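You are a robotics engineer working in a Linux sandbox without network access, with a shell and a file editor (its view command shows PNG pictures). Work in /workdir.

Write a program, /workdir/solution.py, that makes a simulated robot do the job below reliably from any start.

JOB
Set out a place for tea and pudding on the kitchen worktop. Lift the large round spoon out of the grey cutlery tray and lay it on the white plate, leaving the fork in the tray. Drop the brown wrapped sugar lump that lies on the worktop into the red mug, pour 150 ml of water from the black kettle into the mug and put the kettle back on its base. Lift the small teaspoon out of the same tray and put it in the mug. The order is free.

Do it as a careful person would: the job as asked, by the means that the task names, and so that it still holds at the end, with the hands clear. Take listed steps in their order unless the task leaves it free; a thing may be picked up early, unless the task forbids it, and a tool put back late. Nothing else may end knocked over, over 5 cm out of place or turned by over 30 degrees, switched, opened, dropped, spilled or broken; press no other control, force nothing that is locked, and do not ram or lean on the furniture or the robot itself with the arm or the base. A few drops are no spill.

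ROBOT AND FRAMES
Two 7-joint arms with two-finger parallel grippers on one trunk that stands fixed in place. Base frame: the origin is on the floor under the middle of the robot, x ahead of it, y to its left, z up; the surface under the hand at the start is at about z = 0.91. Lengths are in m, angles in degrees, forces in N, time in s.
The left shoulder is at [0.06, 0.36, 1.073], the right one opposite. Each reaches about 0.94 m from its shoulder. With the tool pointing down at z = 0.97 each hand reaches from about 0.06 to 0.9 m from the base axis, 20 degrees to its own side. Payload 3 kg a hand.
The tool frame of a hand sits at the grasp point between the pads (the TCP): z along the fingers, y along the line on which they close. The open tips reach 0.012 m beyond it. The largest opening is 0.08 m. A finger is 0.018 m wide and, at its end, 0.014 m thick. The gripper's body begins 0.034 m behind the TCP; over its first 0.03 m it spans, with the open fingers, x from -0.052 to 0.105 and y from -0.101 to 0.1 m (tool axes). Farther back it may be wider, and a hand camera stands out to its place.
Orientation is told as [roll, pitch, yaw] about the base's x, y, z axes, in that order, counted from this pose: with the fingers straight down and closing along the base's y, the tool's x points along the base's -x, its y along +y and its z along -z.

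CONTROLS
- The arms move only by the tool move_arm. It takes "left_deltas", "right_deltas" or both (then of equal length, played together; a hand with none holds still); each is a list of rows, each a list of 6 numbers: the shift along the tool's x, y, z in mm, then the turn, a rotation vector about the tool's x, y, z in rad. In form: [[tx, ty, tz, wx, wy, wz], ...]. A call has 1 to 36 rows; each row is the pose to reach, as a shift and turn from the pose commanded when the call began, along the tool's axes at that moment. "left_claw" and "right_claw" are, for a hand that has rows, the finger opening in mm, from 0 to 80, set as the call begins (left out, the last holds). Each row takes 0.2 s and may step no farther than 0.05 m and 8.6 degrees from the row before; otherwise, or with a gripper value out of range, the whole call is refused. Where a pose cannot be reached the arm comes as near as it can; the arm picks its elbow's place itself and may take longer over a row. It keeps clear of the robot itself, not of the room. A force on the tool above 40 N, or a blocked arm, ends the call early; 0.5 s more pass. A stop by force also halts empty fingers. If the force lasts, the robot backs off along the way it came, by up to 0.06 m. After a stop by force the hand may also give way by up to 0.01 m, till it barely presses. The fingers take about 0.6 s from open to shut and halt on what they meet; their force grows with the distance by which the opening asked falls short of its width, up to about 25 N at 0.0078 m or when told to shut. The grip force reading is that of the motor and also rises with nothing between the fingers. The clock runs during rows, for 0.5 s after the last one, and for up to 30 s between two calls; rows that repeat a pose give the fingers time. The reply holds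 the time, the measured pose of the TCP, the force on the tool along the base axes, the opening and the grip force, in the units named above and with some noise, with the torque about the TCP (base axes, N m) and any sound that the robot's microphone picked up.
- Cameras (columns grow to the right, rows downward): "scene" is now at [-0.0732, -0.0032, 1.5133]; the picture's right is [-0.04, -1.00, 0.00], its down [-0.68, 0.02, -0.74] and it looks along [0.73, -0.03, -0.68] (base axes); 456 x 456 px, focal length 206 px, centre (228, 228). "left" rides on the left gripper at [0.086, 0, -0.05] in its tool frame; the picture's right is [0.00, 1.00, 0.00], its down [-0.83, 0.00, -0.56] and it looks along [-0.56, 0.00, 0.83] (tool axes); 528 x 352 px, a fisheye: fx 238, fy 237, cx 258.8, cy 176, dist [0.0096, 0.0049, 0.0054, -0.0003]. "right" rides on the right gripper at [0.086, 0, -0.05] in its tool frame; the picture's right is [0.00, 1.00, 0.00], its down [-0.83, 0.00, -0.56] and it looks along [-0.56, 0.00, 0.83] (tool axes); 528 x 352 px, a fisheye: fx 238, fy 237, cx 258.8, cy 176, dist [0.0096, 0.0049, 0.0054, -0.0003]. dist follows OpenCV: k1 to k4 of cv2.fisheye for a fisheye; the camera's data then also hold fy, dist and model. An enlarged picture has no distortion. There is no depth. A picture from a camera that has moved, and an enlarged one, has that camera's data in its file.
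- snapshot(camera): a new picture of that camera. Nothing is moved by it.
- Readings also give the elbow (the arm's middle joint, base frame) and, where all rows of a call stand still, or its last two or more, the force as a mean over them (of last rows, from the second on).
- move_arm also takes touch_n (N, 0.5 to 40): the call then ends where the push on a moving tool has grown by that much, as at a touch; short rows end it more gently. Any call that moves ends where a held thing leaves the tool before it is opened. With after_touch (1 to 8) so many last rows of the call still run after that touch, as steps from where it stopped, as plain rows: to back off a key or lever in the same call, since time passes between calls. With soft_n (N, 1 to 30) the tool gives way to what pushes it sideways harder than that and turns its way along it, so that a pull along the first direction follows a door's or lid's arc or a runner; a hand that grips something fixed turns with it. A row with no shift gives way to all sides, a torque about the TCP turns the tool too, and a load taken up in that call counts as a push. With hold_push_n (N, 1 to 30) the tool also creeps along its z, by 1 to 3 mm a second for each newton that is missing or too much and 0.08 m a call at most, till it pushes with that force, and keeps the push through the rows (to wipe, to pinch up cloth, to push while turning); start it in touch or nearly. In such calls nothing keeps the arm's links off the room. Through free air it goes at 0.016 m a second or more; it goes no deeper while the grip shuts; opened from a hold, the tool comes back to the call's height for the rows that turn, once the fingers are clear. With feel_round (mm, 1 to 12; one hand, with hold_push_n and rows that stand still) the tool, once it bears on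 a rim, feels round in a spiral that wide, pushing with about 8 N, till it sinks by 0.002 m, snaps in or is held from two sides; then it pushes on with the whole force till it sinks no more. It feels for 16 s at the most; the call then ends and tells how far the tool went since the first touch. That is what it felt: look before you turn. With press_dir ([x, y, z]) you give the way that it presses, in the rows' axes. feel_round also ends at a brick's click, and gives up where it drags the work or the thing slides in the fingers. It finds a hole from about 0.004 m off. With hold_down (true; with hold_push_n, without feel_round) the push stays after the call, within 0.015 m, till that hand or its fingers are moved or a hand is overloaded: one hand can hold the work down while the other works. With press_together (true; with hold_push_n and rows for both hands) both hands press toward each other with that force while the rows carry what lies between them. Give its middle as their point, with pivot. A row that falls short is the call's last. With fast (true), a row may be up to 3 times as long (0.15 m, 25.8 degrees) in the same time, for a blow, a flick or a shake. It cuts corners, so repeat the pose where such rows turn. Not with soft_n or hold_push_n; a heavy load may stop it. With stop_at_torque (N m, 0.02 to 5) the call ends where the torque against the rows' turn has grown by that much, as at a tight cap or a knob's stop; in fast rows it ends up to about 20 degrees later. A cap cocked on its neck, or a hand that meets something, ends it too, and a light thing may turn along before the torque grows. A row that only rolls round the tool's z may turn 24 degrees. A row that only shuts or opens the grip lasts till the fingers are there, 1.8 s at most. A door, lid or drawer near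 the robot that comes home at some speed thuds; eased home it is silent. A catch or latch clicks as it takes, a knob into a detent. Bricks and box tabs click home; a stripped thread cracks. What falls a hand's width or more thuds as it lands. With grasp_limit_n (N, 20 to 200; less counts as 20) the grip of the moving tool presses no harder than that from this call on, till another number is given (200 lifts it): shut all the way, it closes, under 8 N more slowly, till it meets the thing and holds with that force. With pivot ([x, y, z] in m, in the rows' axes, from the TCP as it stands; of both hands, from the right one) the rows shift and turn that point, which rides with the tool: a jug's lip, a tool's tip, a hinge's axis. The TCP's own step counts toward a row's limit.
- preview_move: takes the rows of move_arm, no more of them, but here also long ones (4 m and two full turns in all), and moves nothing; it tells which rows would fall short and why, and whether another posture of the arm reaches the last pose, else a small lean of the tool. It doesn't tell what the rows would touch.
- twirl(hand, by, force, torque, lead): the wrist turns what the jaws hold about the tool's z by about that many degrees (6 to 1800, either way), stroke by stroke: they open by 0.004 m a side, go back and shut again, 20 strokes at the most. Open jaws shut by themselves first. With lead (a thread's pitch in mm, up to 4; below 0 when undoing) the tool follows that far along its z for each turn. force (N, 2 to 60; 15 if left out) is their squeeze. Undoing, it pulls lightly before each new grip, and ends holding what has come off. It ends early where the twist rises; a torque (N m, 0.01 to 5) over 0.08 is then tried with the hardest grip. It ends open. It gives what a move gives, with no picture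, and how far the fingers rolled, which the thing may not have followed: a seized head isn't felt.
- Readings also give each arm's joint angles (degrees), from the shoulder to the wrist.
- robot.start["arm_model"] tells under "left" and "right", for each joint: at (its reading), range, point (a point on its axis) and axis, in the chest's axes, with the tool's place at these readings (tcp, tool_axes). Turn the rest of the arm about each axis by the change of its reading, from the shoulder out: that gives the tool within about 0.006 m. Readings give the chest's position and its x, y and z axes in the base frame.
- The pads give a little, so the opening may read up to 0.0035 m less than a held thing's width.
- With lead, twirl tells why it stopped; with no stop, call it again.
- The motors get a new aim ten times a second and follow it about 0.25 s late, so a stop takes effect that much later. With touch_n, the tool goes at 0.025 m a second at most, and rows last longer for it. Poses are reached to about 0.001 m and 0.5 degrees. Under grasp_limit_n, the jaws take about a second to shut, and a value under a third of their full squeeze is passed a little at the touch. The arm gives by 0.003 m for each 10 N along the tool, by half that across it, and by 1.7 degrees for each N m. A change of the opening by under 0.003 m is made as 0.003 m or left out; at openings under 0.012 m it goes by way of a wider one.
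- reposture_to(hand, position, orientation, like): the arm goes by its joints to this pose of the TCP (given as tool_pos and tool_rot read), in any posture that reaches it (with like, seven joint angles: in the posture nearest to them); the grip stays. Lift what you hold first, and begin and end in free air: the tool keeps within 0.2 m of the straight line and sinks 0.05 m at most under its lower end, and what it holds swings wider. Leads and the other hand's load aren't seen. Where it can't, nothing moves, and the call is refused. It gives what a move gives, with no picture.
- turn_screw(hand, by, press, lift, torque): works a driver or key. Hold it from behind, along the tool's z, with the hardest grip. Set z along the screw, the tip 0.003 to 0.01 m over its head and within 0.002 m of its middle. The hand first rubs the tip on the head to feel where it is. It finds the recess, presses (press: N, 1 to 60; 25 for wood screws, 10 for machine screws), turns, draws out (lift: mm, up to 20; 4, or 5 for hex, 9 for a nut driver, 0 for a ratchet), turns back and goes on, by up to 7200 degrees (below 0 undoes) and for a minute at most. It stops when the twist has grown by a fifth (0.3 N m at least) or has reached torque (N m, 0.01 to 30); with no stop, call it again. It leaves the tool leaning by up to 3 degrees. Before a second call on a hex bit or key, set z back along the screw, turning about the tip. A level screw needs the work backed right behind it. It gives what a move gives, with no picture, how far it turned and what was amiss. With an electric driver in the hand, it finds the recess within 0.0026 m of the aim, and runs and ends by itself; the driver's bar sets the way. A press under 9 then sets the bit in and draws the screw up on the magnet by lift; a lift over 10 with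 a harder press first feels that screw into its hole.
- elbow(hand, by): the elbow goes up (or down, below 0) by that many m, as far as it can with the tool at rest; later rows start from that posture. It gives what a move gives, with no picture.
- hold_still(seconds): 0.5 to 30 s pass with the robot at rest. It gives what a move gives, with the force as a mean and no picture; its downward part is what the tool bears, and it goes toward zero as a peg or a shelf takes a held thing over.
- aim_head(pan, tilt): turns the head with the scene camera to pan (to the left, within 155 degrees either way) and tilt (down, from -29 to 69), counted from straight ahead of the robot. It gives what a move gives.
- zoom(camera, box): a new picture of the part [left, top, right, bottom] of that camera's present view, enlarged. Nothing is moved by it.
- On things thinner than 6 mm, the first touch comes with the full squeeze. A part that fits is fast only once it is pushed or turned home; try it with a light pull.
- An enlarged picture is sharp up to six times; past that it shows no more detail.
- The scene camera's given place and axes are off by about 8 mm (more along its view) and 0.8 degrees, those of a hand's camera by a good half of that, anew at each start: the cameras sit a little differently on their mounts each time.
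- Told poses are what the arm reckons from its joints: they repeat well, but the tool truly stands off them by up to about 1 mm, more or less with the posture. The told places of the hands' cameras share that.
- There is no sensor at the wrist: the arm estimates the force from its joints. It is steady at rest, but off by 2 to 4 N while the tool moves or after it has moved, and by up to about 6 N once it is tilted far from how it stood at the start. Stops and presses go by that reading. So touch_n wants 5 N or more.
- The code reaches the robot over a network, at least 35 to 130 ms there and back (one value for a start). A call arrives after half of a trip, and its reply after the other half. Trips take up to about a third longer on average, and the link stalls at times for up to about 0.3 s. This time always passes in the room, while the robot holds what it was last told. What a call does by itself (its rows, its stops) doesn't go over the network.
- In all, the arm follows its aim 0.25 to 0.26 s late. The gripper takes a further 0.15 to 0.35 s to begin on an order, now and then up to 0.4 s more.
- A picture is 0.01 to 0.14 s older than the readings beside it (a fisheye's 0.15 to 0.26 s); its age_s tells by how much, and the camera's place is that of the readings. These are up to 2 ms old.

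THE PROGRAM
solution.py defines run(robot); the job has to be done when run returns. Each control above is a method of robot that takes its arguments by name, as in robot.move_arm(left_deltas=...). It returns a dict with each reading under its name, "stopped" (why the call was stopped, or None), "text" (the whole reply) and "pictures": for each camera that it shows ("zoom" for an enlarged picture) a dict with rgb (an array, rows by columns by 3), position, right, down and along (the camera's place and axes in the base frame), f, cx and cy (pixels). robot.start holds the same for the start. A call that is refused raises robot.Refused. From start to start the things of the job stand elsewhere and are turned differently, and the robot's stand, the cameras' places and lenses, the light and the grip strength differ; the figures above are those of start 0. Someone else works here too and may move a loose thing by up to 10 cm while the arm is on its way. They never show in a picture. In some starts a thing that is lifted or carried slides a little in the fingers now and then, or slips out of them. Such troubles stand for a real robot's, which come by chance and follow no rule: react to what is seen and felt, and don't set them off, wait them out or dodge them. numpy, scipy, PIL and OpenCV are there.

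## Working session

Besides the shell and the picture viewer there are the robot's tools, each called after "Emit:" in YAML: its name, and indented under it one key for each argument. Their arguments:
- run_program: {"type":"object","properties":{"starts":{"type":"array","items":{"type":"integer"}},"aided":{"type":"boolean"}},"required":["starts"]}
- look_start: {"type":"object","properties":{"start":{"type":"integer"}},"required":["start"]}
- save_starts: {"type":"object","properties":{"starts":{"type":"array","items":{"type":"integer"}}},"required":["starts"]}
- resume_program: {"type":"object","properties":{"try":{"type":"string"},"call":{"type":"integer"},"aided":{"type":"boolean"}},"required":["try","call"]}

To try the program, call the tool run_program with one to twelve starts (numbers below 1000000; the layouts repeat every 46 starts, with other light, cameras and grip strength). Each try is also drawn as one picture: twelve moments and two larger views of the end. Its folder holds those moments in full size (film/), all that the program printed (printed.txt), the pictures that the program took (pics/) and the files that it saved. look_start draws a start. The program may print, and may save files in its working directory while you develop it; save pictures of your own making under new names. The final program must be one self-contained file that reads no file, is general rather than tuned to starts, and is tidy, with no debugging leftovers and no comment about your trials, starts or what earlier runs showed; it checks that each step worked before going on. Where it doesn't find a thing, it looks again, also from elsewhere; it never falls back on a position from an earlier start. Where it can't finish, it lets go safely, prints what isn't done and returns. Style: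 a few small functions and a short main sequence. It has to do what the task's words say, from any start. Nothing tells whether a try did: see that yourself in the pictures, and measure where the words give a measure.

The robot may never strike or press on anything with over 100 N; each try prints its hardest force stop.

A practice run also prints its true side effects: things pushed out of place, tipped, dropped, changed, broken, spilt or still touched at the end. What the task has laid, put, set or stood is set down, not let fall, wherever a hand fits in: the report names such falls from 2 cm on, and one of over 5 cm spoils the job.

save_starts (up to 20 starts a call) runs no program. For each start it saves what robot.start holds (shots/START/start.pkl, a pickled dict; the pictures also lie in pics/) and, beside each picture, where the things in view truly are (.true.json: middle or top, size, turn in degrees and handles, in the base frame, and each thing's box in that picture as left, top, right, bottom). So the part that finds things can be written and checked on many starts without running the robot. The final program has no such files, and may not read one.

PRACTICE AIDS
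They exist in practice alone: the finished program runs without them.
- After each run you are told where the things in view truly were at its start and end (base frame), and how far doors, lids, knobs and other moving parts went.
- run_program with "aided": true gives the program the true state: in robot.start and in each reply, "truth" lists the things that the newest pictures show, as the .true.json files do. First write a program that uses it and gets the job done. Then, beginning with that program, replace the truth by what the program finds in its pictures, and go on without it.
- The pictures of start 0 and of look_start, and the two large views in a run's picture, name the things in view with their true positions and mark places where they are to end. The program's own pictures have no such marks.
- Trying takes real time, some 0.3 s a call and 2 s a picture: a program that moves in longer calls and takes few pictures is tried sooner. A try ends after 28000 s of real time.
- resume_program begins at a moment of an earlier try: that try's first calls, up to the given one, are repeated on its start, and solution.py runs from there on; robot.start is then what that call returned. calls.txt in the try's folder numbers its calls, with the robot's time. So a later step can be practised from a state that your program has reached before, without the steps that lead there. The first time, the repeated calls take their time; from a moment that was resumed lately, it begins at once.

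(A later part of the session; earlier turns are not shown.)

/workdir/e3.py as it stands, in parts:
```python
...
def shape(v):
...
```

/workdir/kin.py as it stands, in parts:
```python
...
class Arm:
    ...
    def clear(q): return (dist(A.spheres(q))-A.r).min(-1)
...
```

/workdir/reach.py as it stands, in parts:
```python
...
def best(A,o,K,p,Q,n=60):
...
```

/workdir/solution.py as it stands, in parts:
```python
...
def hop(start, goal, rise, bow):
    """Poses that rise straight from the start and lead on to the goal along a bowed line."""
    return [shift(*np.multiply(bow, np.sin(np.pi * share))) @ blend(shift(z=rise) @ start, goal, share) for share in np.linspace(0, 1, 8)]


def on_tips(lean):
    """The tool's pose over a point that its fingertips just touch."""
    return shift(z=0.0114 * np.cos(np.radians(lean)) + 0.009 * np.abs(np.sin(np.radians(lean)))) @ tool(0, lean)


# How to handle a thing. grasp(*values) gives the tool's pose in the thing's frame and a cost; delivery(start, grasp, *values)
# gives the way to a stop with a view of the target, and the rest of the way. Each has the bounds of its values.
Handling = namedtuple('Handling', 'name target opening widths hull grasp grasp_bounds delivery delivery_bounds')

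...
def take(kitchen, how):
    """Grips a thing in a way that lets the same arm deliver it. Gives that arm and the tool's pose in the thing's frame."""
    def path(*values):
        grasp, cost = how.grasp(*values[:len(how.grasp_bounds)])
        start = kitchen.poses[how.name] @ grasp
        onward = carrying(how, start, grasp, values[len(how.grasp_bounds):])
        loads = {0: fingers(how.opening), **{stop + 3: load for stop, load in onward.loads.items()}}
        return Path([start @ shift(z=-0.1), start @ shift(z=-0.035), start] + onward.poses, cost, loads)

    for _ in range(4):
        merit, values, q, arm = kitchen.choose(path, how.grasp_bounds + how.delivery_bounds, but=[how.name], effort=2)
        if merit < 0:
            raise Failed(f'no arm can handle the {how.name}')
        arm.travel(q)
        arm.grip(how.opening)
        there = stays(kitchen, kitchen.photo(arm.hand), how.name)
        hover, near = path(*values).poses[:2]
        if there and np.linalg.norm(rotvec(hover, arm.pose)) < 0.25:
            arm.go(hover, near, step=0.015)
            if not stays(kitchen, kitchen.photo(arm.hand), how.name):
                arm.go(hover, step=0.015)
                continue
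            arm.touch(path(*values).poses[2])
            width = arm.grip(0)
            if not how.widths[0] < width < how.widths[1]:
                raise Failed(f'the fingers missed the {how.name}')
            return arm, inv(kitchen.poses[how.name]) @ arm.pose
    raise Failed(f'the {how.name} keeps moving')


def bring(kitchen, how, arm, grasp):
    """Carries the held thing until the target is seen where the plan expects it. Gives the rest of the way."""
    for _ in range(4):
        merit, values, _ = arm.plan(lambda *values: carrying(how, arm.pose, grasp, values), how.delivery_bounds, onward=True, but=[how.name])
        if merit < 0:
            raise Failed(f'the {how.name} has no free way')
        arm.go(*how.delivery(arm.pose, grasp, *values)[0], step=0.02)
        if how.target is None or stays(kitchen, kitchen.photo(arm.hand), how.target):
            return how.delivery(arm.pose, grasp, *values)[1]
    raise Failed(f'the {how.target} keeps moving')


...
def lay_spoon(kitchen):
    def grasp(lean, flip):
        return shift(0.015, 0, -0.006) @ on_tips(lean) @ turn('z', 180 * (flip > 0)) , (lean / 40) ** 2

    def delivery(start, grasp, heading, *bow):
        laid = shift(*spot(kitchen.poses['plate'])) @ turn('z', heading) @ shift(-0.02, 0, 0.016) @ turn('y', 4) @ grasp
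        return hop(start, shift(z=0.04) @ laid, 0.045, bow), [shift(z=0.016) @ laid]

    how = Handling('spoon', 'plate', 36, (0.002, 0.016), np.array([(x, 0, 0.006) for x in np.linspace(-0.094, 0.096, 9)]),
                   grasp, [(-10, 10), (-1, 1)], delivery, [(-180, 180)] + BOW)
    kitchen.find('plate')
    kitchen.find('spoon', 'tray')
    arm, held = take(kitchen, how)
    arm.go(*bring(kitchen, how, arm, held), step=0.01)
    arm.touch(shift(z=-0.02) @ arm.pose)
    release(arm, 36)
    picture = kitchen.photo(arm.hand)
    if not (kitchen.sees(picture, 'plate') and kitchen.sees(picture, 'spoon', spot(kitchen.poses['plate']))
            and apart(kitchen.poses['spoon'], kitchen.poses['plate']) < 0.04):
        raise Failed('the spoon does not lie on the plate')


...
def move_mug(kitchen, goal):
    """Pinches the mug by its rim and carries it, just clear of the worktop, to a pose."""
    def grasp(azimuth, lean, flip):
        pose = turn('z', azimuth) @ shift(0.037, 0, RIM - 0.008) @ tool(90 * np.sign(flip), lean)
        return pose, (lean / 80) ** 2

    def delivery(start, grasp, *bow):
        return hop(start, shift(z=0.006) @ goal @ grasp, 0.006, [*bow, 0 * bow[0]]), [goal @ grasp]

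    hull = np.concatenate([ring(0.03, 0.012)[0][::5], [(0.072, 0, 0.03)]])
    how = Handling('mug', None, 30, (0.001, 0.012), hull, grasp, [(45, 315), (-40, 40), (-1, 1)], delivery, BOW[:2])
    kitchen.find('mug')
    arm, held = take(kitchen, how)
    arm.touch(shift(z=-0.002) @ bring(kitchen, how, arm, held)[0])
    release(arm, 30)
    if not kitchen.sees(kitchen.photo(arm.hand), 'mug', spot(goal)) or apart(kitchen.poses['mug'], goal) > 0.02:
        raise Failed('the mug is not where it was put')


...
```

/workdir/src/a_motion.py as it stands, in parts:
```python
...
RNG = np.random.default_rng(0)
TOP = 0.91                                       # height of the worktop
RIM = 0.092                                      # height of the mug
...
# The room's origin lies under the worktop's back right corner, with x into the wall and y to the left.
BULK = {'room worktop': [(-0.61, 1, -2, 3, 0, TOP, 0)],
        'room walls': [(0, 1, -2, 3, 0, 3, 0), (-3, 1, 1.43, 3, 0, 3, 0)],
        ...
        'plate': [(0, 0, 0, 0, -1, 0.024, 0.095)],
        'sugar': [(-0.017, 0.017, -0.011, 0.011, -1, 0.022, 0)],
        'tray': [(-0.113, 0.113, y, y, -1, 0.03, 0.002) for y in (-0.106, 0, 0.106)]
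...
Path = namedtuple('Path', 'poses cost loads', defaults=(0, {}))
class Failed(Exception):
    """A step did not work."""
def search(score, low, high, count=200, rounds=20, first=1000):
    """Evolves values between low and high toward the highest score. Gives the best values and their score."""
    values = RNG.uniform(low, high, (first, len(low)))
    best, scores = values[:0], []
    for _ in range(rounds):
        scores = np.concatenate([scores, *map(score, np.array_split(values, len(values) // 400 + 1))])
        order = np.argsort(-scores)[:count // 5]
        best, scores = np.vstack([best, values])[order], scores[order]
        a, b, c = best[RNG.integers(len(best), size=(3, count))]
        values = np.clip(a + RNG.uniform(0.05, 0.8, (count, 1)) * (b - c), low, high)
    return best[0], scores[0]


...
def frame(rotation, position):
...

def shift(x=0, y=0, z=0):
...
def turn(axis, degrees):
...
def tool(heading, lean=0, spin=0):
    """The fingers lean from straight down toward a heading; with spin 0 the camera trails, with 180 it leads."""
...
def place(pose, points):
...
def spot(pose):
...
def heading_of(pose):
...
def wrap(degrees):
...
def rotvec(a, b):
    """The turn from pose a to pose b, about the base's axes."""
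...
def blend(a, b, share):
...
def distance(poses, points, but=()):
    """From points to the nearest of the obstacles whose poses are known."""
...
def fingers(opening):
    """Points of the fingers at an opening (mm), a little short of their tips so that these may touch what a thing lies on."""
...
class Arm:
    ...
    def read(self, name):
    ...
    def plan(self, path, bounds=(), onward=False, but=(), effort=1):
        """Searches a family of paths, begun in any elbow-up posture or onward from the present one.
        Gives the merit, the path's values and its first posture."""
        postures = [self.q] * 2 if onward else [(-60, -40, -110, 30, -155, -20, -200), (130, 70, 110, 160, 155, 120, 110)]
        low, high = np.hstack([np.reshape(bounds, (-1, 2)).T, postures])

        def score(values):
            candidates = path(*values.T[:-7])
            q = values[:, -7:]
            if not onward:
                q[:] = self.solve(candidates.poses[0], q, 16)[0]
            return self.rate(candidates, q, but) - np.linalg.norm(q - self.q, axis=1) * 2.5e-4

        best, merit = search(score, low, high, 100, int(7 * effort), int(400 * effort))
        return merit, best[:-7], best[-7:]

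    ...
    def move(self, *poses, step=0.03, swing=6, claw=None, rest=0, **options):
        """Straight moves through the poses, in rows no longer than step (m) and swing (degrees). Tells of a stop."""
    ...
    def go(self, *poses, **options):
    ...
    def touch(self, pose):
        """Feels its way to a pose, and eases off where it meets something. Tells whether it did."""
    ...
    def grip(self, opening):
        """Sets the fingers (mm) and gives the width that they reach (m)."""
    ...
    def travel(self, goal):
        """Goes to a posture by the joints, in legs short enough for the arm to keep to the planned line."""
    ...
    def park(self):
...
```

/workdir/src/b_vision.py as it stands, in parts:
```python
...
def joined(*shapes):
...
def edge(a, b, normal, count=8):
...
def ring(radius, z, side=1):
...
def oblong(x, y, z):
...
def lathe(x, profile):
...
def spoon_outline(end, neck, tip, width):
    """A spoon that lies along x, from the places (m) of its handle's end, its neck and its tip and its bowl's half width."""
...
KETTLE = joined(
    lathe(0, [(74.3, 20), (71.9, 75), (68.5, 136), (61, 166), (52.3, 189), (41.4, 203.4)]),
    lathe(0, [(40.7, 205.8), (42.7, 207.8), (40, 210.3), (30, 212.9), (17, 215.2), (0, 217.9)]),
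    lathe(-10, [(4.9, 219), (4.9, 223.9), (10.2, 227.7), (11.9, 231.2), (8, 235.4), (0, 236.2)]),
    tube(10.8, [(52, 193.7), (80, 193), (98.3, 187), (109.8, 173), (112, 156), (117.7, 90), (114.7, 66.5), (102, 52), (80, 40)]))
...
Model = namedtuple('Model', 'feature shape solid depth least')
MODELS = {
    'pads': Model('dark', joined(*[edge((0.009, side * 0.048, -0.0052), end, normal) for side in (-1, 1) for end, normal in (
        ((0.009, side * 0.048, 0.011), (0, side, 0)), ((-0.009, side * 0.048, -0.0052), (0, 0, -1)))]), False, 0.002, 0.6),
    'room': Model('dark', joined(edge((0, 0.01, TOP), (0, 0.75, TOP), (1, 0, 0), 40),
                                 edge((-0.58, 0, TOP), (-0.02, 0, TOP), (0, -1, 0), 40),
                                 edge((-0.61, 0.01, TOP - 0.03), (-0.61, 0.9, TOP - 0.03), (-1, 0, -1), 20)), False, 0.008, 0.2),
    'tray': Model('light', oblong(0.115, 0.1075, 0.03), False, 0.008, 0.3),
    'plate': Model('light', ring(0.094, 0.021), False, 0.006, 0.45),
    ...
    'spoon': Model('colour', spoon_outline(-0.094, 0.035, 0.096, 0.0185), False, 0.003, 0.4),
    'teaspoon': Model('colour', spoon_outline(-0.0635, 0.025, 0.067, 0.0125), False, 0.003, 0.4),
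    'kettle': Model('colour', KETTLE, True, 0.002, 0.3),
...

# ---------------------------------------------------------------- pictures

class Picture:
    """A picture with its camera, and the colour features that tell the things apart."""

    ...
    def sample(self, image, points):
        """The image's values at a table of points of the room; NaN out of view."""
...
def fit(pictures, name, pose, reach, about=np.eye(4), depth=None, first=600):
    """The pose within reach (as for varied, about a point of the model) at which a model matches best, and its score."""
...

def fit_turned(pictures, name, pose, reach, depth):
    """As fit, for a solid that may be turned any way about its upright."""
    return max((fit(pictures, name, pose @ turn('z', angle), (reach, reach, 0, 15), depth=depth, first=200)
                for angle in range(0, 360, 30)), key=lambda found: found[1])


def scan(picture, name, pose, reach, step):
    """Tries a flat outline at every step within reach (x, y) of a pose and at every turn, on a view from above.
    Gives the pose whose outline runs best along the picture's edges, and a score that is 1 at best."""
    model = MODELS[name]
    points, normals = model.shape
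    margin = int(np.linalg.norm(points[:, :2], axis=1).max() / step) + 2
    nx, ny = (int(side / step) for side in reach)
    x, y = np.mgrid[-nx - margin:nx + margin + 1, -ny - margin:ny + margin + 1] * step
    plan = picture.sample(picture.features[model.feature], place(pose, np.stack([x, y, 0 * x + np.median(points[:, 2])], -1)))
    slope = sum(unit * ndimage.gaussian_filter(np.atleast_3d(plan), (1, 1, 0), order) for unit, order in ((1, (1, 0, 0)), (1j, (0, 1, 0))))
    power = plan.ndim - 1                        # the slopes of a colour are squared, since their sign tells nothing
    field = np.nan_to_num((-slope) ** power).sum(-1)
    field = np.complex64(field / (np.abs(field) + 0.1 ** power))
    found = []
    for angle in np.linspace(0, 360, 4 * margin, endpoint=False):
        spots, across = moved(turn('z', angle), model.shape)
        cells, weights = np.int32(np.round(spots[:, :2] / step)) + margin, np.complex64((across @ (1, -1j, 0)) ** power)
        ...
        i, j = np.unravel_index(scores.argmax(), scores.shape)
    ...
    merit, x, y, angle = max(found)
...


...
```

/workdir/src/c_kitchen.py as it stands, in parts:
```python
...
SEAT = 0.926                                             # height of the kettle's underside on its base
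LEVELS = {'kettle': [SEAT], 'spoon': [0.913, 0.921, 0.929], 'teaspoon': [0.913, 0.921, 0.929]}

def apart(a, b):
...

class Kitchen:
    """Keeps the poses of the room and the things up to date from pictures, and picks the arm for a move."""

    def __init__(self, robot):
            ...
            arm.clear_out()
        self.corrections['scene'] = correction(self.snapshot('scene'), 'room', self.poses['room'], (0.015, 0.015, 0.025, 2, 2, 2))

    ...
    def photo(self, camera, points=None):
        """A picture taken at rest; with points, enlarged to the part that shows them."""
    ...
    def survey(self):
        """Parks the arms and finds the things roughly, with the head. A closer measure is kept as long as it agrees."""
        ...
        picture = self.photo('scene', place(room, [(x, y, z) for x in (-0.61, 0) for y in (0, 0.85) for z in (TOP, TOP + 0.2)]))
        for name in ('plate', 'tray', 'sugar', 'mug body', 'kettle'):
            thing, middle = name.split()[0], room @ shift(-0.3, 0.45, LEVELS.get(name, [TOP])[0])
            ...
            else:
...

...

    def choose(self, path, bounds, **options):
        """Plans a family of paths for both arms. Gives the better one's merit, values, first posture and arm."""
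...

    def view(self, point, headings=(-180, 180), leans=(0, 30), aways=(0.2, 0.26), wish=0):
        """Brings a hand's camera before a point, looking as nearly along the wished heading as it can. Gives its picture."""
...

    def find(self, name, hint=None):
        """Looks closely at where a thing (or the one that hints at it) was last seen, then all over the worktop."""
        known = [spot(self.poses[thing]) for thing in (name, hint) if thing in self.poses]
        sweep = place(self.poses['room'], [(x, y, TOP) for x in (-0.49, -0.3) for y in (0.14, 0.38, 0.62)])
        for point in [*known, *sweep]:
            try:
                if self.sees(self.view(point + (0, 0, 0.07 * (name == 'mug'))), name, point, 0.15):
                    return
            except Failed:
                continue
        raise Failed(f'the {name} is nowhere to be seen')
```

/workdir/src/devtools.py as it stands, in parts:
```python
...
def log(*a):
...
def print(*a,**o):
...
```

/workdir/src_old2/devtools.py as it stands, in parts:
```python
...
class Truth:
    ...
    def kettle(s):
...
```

```bash
cd /workdir && cp -r src src_old3 && python3 - <<'E'
s=open('src/b_vision.py').read()
old=s[s.index("    'tray': Model("):s.index("}\n\n\n# ---------------------------------------------------------------- pictures")]
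new='''    'tray': Model('light', oblong(0.115, 0.1075, 0.03), False, 0.008, 0.4),
    'plate': Model('light', ring(0.094, 0.021), False, 0.006, 0.55),
    'mug': Model('red', joined(ring(0.0356, RIM, -1), ring(0.0397, RIM), *[
        edge((0.047, side * 0.006, 0.07), (0.075, side * 0.006, 0.06), (0, side, 0)) for side in (-1, 1)]), False, 0.003, 0.38),
    'mug body': Model('red', lathe(0, [(30, 0), (39, 4), (39, 50), (39, 90)]), True, 0.012, 0.3),
    'mug inside': Model('light', ring(0.0356, RIM), False, 0.003, 0.4),
    'sugar': Model('brown', oblong(0.017, 0.011, 0.009), False, 0.005, 0.45),
    'spoon': Model('colour', spoon_outline(-0.094, 0.035, 0.096, 0.0185), False, 0.003, 0.68),
    'teaspoon': Model('colour', spoon_outline(-0.0635, 0.025, 0.067, 0.0125), False, 0.003, 0.74),
    'kettle': Model('colour', KETTLE, True, 0.002, 0.4),
    'kettle body': Model('dark', KETTLE, True, 0.006, 0.4),
'''
s=s.replace(old,new)
old=s[s.index("def fit_turned"):s.index("def scan(")]
new='''def best(findings):
    return max(findings, key=lambda found: found[1])


'''
s=s.replace(old,new)
open('src/b_vision.py','w').write(s)

s=open('src/a_motion.py').read()
s=s.replace("""        'sugar': [(-0.017""","""        'handle': [(0.025, 0.058, 0, 0, -1, 0.118, 0.006)],          # the teaspoon's, where it stands out of the mug
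        'sugar': [(-0.017""")
s=s.replace("""    best, scores = values[:0], []""","""    elite, scores = values[:0], []""").replace("""        best, scores = np.vstack([best, values])[order], scores[order]
        a, b, c = best[RNG.integers(len(best), size=(3, count))]""","""        elite, scores = np.vstack([elite, values])[order], scores[order]
        a, b, c = elite[RNG.integers(len(elite), size=(3, count))]""").replace("    return best[0], scores[0]","    return elite[0], scores[0]")
s=s.replace("""        best, merit = search(score, low, high, 100, int(7 * effort), int(400 * effort))
        return merit, best[:-7], best[-7:]""","""        found, merit = search(score, low, high, 100, int(7 * effort), int(400 * effort))
        return merit, found[:-7], found[-7:]""")
open('src/a_motion.py','w').write(s)

s=open('src/c_kitchen.py').read()
s=s.replace("(0.015, 0.015, 0.025, 2, 2, 2))","(0, 0, 0, 2, 2, 2))")
s=s.replace("LEVELS = {'kettle': [SEAT], 'spoon'","LEVELS = {'spoon'")
s=s.replace('''class Kitchen:''','''def locate(picture, name, point, reach):
    """Where a close picture shows a thing near a point, and how clearly."""
    pose, score = best(scan(picture, name, shift(*point[:2], z), (reach, reach), 0.0015) for z in LEVELS.get(name, [TOP]))
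    return fit([picture], name, pose, (0.003, 0.003, 0.006 * (name in LEVELS), 5))[0], score


class Kitchen:''')
old=s[s.index("        for name in ('plate', 'tray', 'sugar', 'mug body'"):s.index("    def choose")]
new='''        middle, reach = room @ shift(-0.3, 0.45, TOP), (0.3, 0.45)
        found = {name: scan(picture, name, middle, reach, 0.0025) for name in ('plate', 'tray', 'sugar')}
        found['mug'] = scan(picture, 'mug inside', fit([picture], 'mug body', middle, reach, first=6000)[0], (0.08, 0.08), 0.003)
        if 'kettle' not in self.poses:
            pose, _ = fit([picture], 'kettle body', shift(z=SEAT - TOP) @ middle, reach, depth=0.02, first=6000)
            found['kettle'] = best(fit([picture], 'kettle body', pose @ turn('z', angle), (0.04, 0.04, 0, 15), first=200)
                                   for angle in range(0, 360, 30))
        for name, (pose, score) in found.items():
            if score > MODELS[name].least and (name not in self.poses or apart(pose, self.poses[name]) > 0.025):
                self.poses[name] = pose

    def sees(self, picture, name, near=None, reach=0.13):
        """Measures a thing in a close picture, near a point or its last place. Tells whether it is there."""
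        pose, score = locate(picture, name, spot(self.poses[name]) if near is None else near, reach)
        if score > MODELS[name].least:
            self.poses[name] = pose
        return score > MODELS[name].least

    def stays(self, picture, name):
        """Tells whether a thing, which may be partly hidden, is still in its place."""
        here, anywhere = (locate(picture, name, spot(self.poses[name]), reach)[1] for reach in (0.009, 0.12))
        return here > max(anywhere - 0.1, MODELS[name].least / 2)

'''
s=s.replace(old,new)
old=s[s.index("    def find(self"):]
new='''    def find(self, name, hint=None):
        """Looks closely at where a thing (or the one that hints at it) was last seen, then all over the worktop. Gives the picture."""
        known = [spot(self.poses[thing]) for thing in (name, hint) if thing in self.poses]
        sweep = place(self.poses['room'], [(x, y, TOP) for x in (-0.49, -0.3) for y in (0.14, 0.38, 0.62)])
        for point in [*known, *sweep]:
            try:
                picture = self.view(point + (0, 0, 0.07 * (name == 'mug')))
            except Failed:
                continue
            if self.sees(picture, name, point, 0.15):
                if hint in self.poses:
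                    self.sees(picture, hint, reach=0.022)
                return picture
        raise Failed(f'the {name} is nowhere to be seen')
'''
s=s.replace(old,new)
open('src/c_kitchen.py','w').write(s)
E
cat > src/d_job.py <<'E'


# ---------------------------------------------------------------- taking and bringing

BOW = [(-0.12, 0.12), (-0.12, 0.12), (0, 0.06)]          # how far a carry may stray from the straight line


def hop(start, goal, rise, bow):
    """Poses that rise straight from the start and lead on to the goal along a bowed line."""
    return [shift(*np.multiply(bow, np.sin(np.pi * share))) @ blend(shift(z=rise) @ start, goal, share) for share in np.linspace(0, 1, 8)]


def on_tips(lean):
    """The tool's pose over a point that its fingertips just touch."""
    return shift(z=0.0114 * np.cos(np.radians(lean)) + 0.009 * np.abs(np.sin(np.radians(lean)))) @ tool(0, lean)


# How to handle a thing. grasp(*values) gives the tool's pose in the thing's frame and a cost; delivery(start, grasp, *values)
# gives the way to a stop with a view of the target, and the rest of the way. Each has the bounds of its values.
Handling = namedtuple('Handling', 'name target opening widths hull grasp grasp_bounds delivery delivery_bounds')


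def carrying(how, start, grasp, values):
    way, rest = how.delivery(start, grasp, *values)
    hull = place(inv(grasp), how.hull)
    loads = {0: np.concatenate([hull, np.broadcast_to(fingers(0), hull.shape[:-2] + (6, 3))], -2), len(way): fingers(0)}
    return Path(way + rest + [rest[-1] @ shift(z=-0.1)], 0, loads)


def take(kitchen, how):
    """Grips a thing in a way that lets the same arm deliver it. Gives that arm and the tool's pose in the thing's frame."""
    def path(*values):
        grasp, cost = how.grasp(*values[:len(how.grasp_bounds)])
        start = kitchen.poses[how.name] @ grasp
        onward = carrying(how, start, grasp, values[len(how.grasp_bounds):])
        loads = {0: fingers(how.opening), **{stop + 3: load for stop, load in onward.loads.items()}}
        return Path([start @ shift(z=-0.1), start @ shift(z=-0.035), start] + onward.poses, cost, loads)

    merit, values, q, arm = kitchen.choose(path, how.grasp_bounds + how.delivery_bounds, but=[how.name], effort=2)
    if merit < 0:
        raise Failed(f'no arm can handle the {how.name}')
    *approach, start = path(*values).poses[:3]
    arm.travel(q)
    for pose in approach:
        arm.go(pose, step=0.015, claw=how.opening)
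        if not kitchen.stays(kitchen.photo(arm.hand), how.name):
            raise Failed(f'the {how.name} has been moved')
    arm.touch(start)
    if not how.widths[0] < arm.grip(0) < how.widths[1]:
        raise Failed(f'the fingers missed the {how.name}')
    return arm, inv(kitchen.poses[how.name]) @ arm.pose


def bring(kitchen, how, arm, grasp):
    """Carries the held thing until the target is seen where the plan expects it. Gives the rest of the way."""
    for _ in range(4):
        merit, values, _ = arm.plan(lambda *values: carrying(how, arm.pose, grasp, values), how.delivery_bounds, onward=True, but=[how.name])
        if merit < 0:
            raise Failed(f'the {how.name} has no free way')
        way, rest = how.delivery(arm.pose, grasp, *values)
        arm.go(*way, step=0.02)
        if arm.read('width') < how.widths[0]:
            raise Failed(f'the {how.name} has slipped out')
        picture = kitchen.photo(arm.hand)
        if how.target is None or kitchen.stays(picture, how.target):
            return rest
        if not kitchen.sees(picture, how.target):
            break
    raise Failed(f'the {how.target} has been moved')


def release(arm, opening, back=0.1):
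    arm.grip(opening)
    arm.go(arm.pose @ shift(z=-back), step=0.012)


# ---------------------------------------------------------------- sugar and spoons

def drop_sugar(kitchen):
    def grasp(heading, lean, ahead):
        askew = (heading + 45) % 90 - 45
        pose = turn('z', heading) @ shift(ahead, 0, 0.001) @ on_tips(lean)
        return pose, (askew / 70) ** 2 + (lean / 80) ** 2 + 12 * np.abs(ahead)

    def delivery(start, grasp, heading, lean, *bow):
        over = shift(*spot(kitchen.poses['mug'])) @ shift(z=RIM + 0.018) @ tool(heading, lean)
        return hop(start, over @ shift(z=-0.06), 0.03, bow), [over]

    how = Handling('sugar', 'mug', 60, (0.008, 0.042), np.array([(0, 0, 0.008)]),
                   grasp, [(-180, 180), (-32, 32), (-0.016, 0.016)], delivery, [(-180, 180), (-20, 10)] + BOW)
    kitchen.find('sugar')
    arm, held = take(kitchen, how)
    arm.go(*bring(kitchen, how, arm, held), step=0.015)
    release(arm, 45)
    del kitchen.poses['sugar']
    picture = kitchen.find('mug')
    mouth = np.array([ring(radius, RIM)[0] for radius in np.arange(0.002, 0.03, 0.002)])
    brown = np.nanmean(picture.sample(picture.features['brown'], place(kitchen.poses['mug'], mouth)))
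    log('brown', brown)
    if not brown > 0.03:
        raise Failed('the sugar is not in the mug')


def lay_spoon(kitchen):
    def grasp(lean, flip):
        return shift(0.015, 0, -0.006) @ on_tips(lean) @ turn('z', 180 * (flip > 0)), (lean / 40) ** 2

    def delivery(start, grasp, heading, *bow):
        laid = shift(*spot(kitchen.poses['plate'])) @ turn('z', heading) @ shift(-0.02, 0, 0.016) @ turn('y', 4) @ grasp
        return hop(start, shift(z=0.04) @ laid, 0.045, bow), [shift(z=0.016) @ laid]

    def on_plate(picture):
        spoon, score = locate(picture, 'spoon', spot(kitchen.poses['plate']), 0.04)
        return score > 0.55

    how = Handling('spoon', 'plate', 36, (0.002, 0.016), np.array([(x, 0, 0.006) for x in np.linspace(-0.094, 0.096, 9)]),
                   grasp, [(-10, 10), (-1, 1)], delivery, [(-180, 180)] + BOW)
    if on_plate(kitchen.find('plate')):
        return
    kitchen.find('spoon', 'tray')
    arm, held = take(kitchen, how)
    arm.go(*bring(kitchen, how, arm, held), step=0.01)
    arm.touch(shift(z=-0.02) @ arm.pose)
    release(arm, 36)
    if not on_plate(kitchen.find('plate')):
        raise Failed('the spoon does not lie on the plate')


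def sees_handle(kitchen):
    """Looks at the mug from above, and tells whether the teaspoon's handle hides a part of the red rim."""
    picture, mug = kitchen.find('mug'), kitchen.poses['mug']
    rim = place(mug @ turn('z', np.arange(0, 360, 2)), [(radius, 0, RIM) for radius in (0.036, 0.0375, 0.039)])
    red = ndimage.uniform_filter1d(picture.sample(picture.features['red'], rim).max(1), 4, mode='wrap')
    log('rim', red.min(), np.median(red), red.argmin() * 2)
    if red.min() < 0.2 * np.median(red):
        kitchen.poses['handle'] = mug @ turn('z', 2 * red.argmin())
        return True


def stand_teaspoon(kitchen):
    def grasp(lean):
        return shift(-0.042, 0, -0.006) @ on_tips(lean) @ turn('z', 180), -lean / 200

    def delivery(start, grasp, heading, pitch, *bow):
        def tip_at(ahead, height, pitch):
            return shift(*spot(kitchen.poses['mug'])) @ turn('z', heading) @ shift(ahead, 0, height) @ turn('y', pitch) @ shift(-0.067) @ grasp
        return (hop(start, tip_at(0.075, RIM + 0.05, 15), 0.045, bow),
                [tip_at(0.03, RIM + 0.03, 45), tip_at(0.005, RIM + 0.02, pitch), tip_at(0.01, 0.06, pitch), tip_at(0.015, 0.022, pitch)])

    how = Handling('teaspoon', 'mug', 28, (0.002, 0.016), np.array([(x, 0, 0.006) for x in np.linspace(-0.063, 0.067, 7)]),
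                   grasp, [(0, 25)], delivery, [(-180, 180), (70, 85)] + BOW)
    kitchen.find('teaspoon', 'tray')
    arm, held = take(kitchen, how)
    arm.go(*bring(kitchen, how, arm, held), step=0.012, swing=4)
    arm.touch(shift(z=-0.012) @ arm.pose)
    release(arm, 28)
    if not sees_handle(kitchen):
        raise Failed('the teaspoon is not in the mug')


# ---------------------------------------------------------------- the mug

def move_mug(kitchen, goal):
    """Pinches the mug by its rim and carries it, just clear of the worktop and unturned, to a point."""
    poses = kitchen.poses

    def grasp(azimuth, lean, flip):
        return turn('z', azimuth) @ shift(0.037, 0, RIM - 0.008) @ tool(90 * np.sign(flip), lean), (lean / 80) ** 2

    def delivery(start, grasp, *bow):
        down = frame(poses['mug'][:3, :3], goal) @ grasp
        return hop(start, shift(z=0.006) @ down, 0.006, [*bow, 0 * bow[0]]), [down]

    hull = np.concatenate([ring(0.03, 0.012)[0][::5], [(0.072, 0, 0.03)]])
    how = Handling('mug', None, 30, (0.001, 0.012), hull, grasp, [(45, 315), (-40, 40), (-1, 1)], delivery, BOW[:2])
    sees_handle(kitchen)
    if apart(poses['mug'], shift(*goal)) < 0.02:
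        return
    arm, held = take(kitchen, how)
    poses.setdefault('home', poses['mug'])
    poses.pop('handle', None)
    arm.touch(shift(z=-0.002) @ bring(kitchen, how, arm, held)[0])
    release(arm, 30)
    if not kitchen.sees(kitchen.photo(arm.hand), 'mug', goal) or apart(poses['mug'], shift(*goal)) > 0.02:
        raise Failed('the mug is not where it was put')


def fetch_mug(kitchen):
    """Brings the mug to a free place near the front of the worktop, between the two arms."""
    kitchen.find('mug')
    x, y = np.mgrid[-0.55:-0.38:0.005, 0.1:0.4:0.005].reshape(2, -1)
    places = frame(kitchen.poses['mug'][:3, :3], spot(kitchen.poses['room'] @ shift(x, y, TOP)))
    free = distance(kitchen.poses, place(places, [(0, 0, 0.01), (0.04, 0, 0.01)]), ['room worktop', 'mug', 'handle']).min(1)
    move_mug(kitchen, spot(places[np.argmax(5 * np.minimum(free, 0.07) - np.hypot(x + 0.5, y - 0.3))]))


def return_mug(kitchen):
    if 'home' in kitchen.poses:
        move_mug(kitchen, spot(kitchen.poses['home']))
E
python3 - <<'E'
s=open('/workdir/src/e_kettle.py').read()
head='''

# ---------------------------------------------------------------- the kettle (its x points to the handle)

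VOLUME = 150                                     # ml
LIP = np.array([-0.06, 0, 0.196])                # where the water leaves
BAR = shift(0.1115, 0, 0.159)                    # the point of the handle at which it hangs in the shut fingers
HULL = np.concatenate([ring(radius, z)[0][::5] for radius, z in ((0.076, 0), (0.074, 0.075), (0.071, 0.15), (0.052, 0.208))]
                      + [[(-0.009, 0, 0.242), (0.056, -0.098, 0.022)]])
POUR_BOUNDS = [(0, 240), (-1, 1), (-0.15, 0.05), (-0.1, 0.1), (0, 0.06)]


def pinch(lean, aside, dip, flip):
    """The tool's pose on the upper bend of the handle."""
    bend = shift(0.079, 0, 0.16) @ tool(180, lean) @ shift(z=-0.033)
    return bend @ turn('x', aside) @ turn('y', dip) @ turn('z', 180 * (flip > 0)) @ shift(z=-0.003)


def hanging(aside):
    """The tool's pose with the fingers shut round the handle's bar."""
    return BAR @ tool(180 - aside, 90, 180) @ shift(z=0.0183)


def rocked(grasp):
    """The same once the kettle is tipped, and has sunk against the fingers."""
    return BAR @ turn('y', -11) @ inv(BAR) @ grasp


def reaching(aside):
    """The same before the fingers shut."""
    return shift(0.001, 0, -0.009) @ hanging(aside) @ shift(z=0.003)


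def pouring(mug, heading, tilt, side=0):
    """The kettle's pose with its lip over the mug, or to one side of that."""
    back, up = np.interp(tilt, [45, 62], [0.05, 0.008]), np.interp(tilt, [45, 60, 70, 85], [0.12, 0.07, 0.047, 0.035])
    return shift(*spot(mug)) @ turn('z', heading) @ shift(back, 0.11 * np.sign(side), RIM + up) @ turn('y', -tilt) @ shift(*-LIP)


def swing(stand, over, bow):
    """The kettle's poses from above its stand to a tilted pose; it tilts late."""
    start, end = (spot(pose @ shift(*LIP)) for pose in (shift(z=0.05) @ stand, over))
    change = wrap(heading_of(over) - heading_of(stand))
    return [frame(np.eye(3), start + (end - start) * share + np.stack(bow, -1) * np.sin(np.pi * share))
            @ turn('z', heading_of(stand) + change * share) @ turn('y', -45 * share ** 2) @ shift(*-LIP) for share in np.linspace(0, 1, 10)]


def pour_path(poses, stand, grasp, heading, side, *bow):
    """The tool's way from above the kettle's stand to a full pour. The camera has to face the side on which the mug shows."""
    way = [pose @ grasp for pose in swing(stand, pouring(poses['mug'], heading, 45), bow)]
    way += [pouring(poses['mug'], heading, tilt, side * out) @ rocked(grasp)
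            for tilt, out in ((54, 1), (64, 0), (75, 1), (85, 0), (102, 0), (94, 1))]
    averted = np.maximum(np.sign(side) * grasp[..., 1, 2] - 0.15, 0)
    return Path(way, 2 * averted, {0: place(inv(grasp), HULL), 10: place(inv(rocked(grasp)), HULL)})


def lift_path(poses, stand, aside, *values):
    onward, start = pour_path(poses, stand, hanging(aside), *values), stand @ reaching(aside)
    return Path([start @ shift(z=-0.07), start] + onward.poses, onward.cost + (aside / 90) ** 2,
                {0: fingers(40), **{stop + 2: load for stop, load in onward.loads.items()}})


def azimuth(poses):
    """Where the handle points, counted from the back wall round by the front."""
    return (heading_of(poses['kettle']) - heading_of(poses['room'])) % 360


def on_base(poses, azimuth):
    return shift(*spot(poses['base'])) @ turn('z', heading_of(poses['room']) + azimuth)


def find_kettle(kitchen):
    """Measures the standing kettle from two sides."""
    if 'kettle' not in kitchen.poses:
        raise Failed('the kettle is not seen')
    pose = kitchen.poses['kettle']
    pictures = [kitchen.view(spot(pose) + (0, 0, 0.13), sorted((0, 2 * wish)), (65, 85), (0.25, 0.32), wish) for wish in (-35, 35)]
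    for name, reach, depth in (('kettle body', (0.025, 0.025, 0, 20), 0.008), ('kettle', (0.006, 0.006, 0, 8), 0.004),
                               ('kettle', (0.002, 0.002, 0, 2), 0.002)):
        pose, score = fit(pictures, name, pose, reach, depth=depth, first=1500)
    if score < 0.55:
        del kitchen.poses['kettle']
        raise Failed('the kettle is not where it was')
    kitchen.poses['kettle'] = kitchen.poses['base'] = pose


def stroke(kitchen, by):
    """Pinches the handle and turns the kettle on its base by up to that much."""
    poses = kitchen.poses

    def path(part, *values):
        turning = [on_base(poses, azimuth(poses) + part * share) @ pinch(*values) for share in np.linspace(0, 1, 9)]
        return Path([turning[0] @ shift(z=-0.06), *turning, turning[-1] @ shift(z=-0.05)],
                    np.abs(by - part) / 300 + (values[1] / 150) ** 2 + (values[2] / 100) ** 2, {0: fingers(48)})

    bounds = [sorted((np.clip(by, -15, 15), np.clip(by, -110, 110))), (15, 75), (-65, 65), (-25, 25), (-1, 1)]
    merit, values, q, arm = kitchen.choose(path, bounds, but=['kettle handle'], effort=2)
    if merit < 0:
        raise Failed('no arm can turn the kettle')
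    _, start, *turning, _ = path(*values).poses
    arm.travel(q)
    arm.grip(48)
    arm.go(start, step=0.008, touch_n=12)
    if not 0.015 < arm.grip(0) < 0.035:
        raise Failed('the fingers missed the handle')
    arm.go(*turning, step=0.008, swing=4)
    poses['kettle'] = on_base(poses, azimuth(poses) + values[0])
    release(arm, 48, 0.05)


def turn_kettle(kitchen):
    """Turns the handle to where an arm can lift the kettle and pour."""
    poses = kitchen.poses
    find_kettle(kitchen)
    merit, (wanted, *_), *_ = kitchen.choose(lambda turned, *values: lift_path(poses, on_base(poses, turned), *values),
                                             [(90, 300), (-30, 30)] + POUR_BOUNDS, but=['kettle'], effort=3)
    if merit < 0:
        raise Failed('no arm can pour')
    while abs(wanted - azimuth(poses)) > 5:
        stroke(kitchen, wanted - azimuth(poses))
    find_kettle(kitchen)


def in_hand(arm, picture, grasp, slide=0.004):
    """The tool's pose in the frame of the kettle, which rocks in the fingers."""
    pose = arm.pose @ shift(z=-0.0183) @ frame(grasp[:3, :3].T, (0, 0, 0)) @ inv(BAR)
    for reach, depth in (((0.002, 0.002, slide, 13, 12, 8), 0.005), ((0.002, 0.002, 0.002, 2, 2, 2), 0.002)):
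        pose, score = fit([picture], 'kettle', pose, reach, BAR, depth, 2000)
    if score < MODELS['kettle'].least:
        raise Failed('the kettle does not hang in the fingers')
    return inv(pose) @ arm.pose


def seize_kettle(kitchen):
    """Shuts the fingers round the handle of the standing kettle. Gives the arm and its grasp."""
    poses = kitchen.poses
    merit, (aside, *_), q, arm = kitchen.choose(lambda *values: lift_path(poses, poses['kettle'], *values),
                                                [(-30, 30)] + POUR_BOUNDS, but=['kettle'], effort=2)
    if merit < 0:
        raise Failed('no arm can lift the kettle')
    arm.travel(q)
    arm.grip(40)
    arm.go(poses['kettle'] @ reaching(aside), step=0.008, touch_n=12)
    if arm.grip(0) > 0.006:
        raise Failed('the fingers do not shut round the handle')
    arm.go(poses['kettle'] @ shift(z=-0.005) @ hanging(aside), step=0.002)
    return arm, in_hand(arm, kitchen.photo(arm.hand), hanging(aside), 0.007)


def water(picture, mug):
    """How much (ml) the mug holds, from the height at which its inner wall turns bluish."""
    heights, eye = np.arange(0.006, 0.08, 0.0005), spot(picture.camera)
    wall = place(mug, ring(0.0346, 0)[0][:, None] + heights[:, None] * (0, 0, 1))
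    mouth = wall + (eye - wall) * (TOP + RIM - wall[..., 2:]) / (eye[2] - wall[..., 2:])
    r, g, b = np.moveaxis(picture.sample(picture.rgb + 1, wall), -1, 0)
    shown = np.linalg.norm((mouth - spot(mug))[..., :2], axis=-1) < 0.033
    blue = np.where(shown & (g > 0.5 * np.nanpercentile(g[shown], 90)), np.log(b / r), np.nan)
    steps = np.clip(blue[:, :-6] - blue[:, 6:], -0.15, 0.15)
    counts = np.isfinite(steps).sum(0)
    steps = ndimage.gaussian_filter1d(np.nansum(steps, 0) / (counts + 4), 1)
    log('water', heights[steps.argmax() + 3] * 1000, steps.max(), counts[[10, 40, 80]])
    if counts[heights[3:-3] > 0.03].min() < 4:
        raise Failed('the inside of the mug is hidden')
    return (heights[steps.argmax() + 3] - 0.006) * 3850 if steps.max() > 0.03 else 0


def pour(kitchen, arm, grasp, heading, side):
    """Tips the kettle a little farther each time, and in between swings it aside to read the mug's level."""
    poses, tipped, tilt = kitchen.poses, rocked(grasp), 62

    def aim(tilt, side=0, rest=0):
        stray = place(tipped @ inv(grasp), [LIP])[0] - LIP
        arm.go(pouring(poses['mug'], heading, tilt, side) @ shift(*-stray) @ tipped, step=0.012, swing=2.5, rest=rest)

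    while tilt < 105:
        aim(tilt - 8, side)
        picture = kitchen.photo(arm.hand)
        if not kitchen.stays(picture, 'mug'):
            raise Failed('the mug has been moved')
        grasp = in_hand(arm, picture, grasp)
        picture = kitchen.photo(arm.hand, place(poses['mug'], ring(0.05, RIM)[0]))
        mug, _ = fit([picture], 'mug', poses['mug'], (0.008, 0.008))
        missing = VOLUME - water(picture, fit([picture], 'mug', mug, (0.001, 0.001), depth=0.001)[0])
        log('tilt', tilt, 'volume', VOLUME - missing)
        if missing < 5:
            return
        aim(tilt - 8)
        if not kitchen.stays(kitchen.photo(arm.hand), 'mug'):
            raise Failed('the mug has been moved')
        tilt += np.clip(missing / 43, 0.25, 3.5)
        aim(tilt, rest=24)
        aim(tilt - 8, rest=5)
    raise Failed('the kettle is empty')


def set_kettle_down(kitchen, arm, grasp, seat):
    """Lowers the kettle onto its base until it stands there as it did before, and lets go."""
    for _ in range(2):
        grasp = in_hand(arm, kitchen.photo(arm.hand), grasp)
        arm.go(shift(z=0.015) @ seat @ grasp, step=0.005, swing=2)
    arm.go(shift(z=-0.005) @ seat @ grasp, step=0.002)
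    stands = arm.pose @ inv(in_hand(arm, kitchen.photo(arm.hand), grasp, 0.007))
    log('stands', spot(inv(seat) @ stands) * 1000, np.degrees(rotvec(seat, stands)))
    arm.go(shift(z=-0.004) @ arm.pose)
    release(arm, 40, 0.07)


def pour_water(kitchen):
    poses = kitchen.poses
    turn_kettle(kitchen)
    arm, grasp = seize_kettle(kitchen)
    seat = arm.pose @ inv(grasp)
    arm.go(shift(z=0.055) @ arm.pose, step=0.004)
    way = [arm.pose]
    try:
        grasp = in_hand(arm, kitchen.photo(arm.hand), grasp)
        merit, values, _ = arm.plan(lambda *values: pour_path(poses, poses['kettle'], grasp, *values), POUR_BOUNDS, True, ['kettle'], 2)
        log('pour plan', merit, values)
        if merit < 0:
            raise Failed('the kettle has no free way')
        way = pour_path(poses, poses['kettle'], grasp, *values).poses[:10]
        arm.go(*way, step=0.02, swing=3)
        pour(kitchen, arm, grasp, *values[:2])
    finally:
        arm.go(*way[::-1], step=0.02, swing=3)
        set_kettle_down(kitchen, arm, grasp, seat)
'''
open('/workdir/src/e_kettle.py','w').write(head)
E
cat > src/f_main.py <<'E'


# ---------------------------------------------------------------- the job

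def let_go(kitchen):
    """Puts what a hand holds back the way it came, and gets the hands clear."""
    for arm in kitchen.arms:
        if not arm.parked:
            if 0.001 < arm.read('width') < 0.04 and arm.trail:
                arm.move(*arm.trail[::-1], step=0.01, touch_n=10)
            arm.grip(np.clip(1000 * arm.read('width') + 20, 30, 80))
            arm.move(arm.pose @ shift(z=-0.05), step=0.01, touch_n=10)


def attempt(kitchen, step):
    """Runs a step from a fresh survey, again if it fails. Tells whether it worked."""
    for _ in range(4):
        try:
            kitchen.survey()
            step(kitchen)
            return True
        except Failed as trouble:
            print(f'{step.__name__}: {trouble}')
            let_go(kitchen)
    print(f'not done: {step.__name__}')
    return False


def run(robot):
    kitchen = Kitchen(robot)
    for step in STEPS:
        attempt(kitchen, step)
    for arm in kitchen.arms:
        arm.park()
E
grep -n "trail" src/a_motion.py
```

```text
79:    """The fingers lean from straight down toward a heading; with spin 0 the camera trails, with 180 it leads."""
158:        self.trail = []                          # the poses passed since the fingers shut
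276:            self.trail += [self.pose, *part[:-1]]
298:        self.load, self.trail = fingers(opening), []
```

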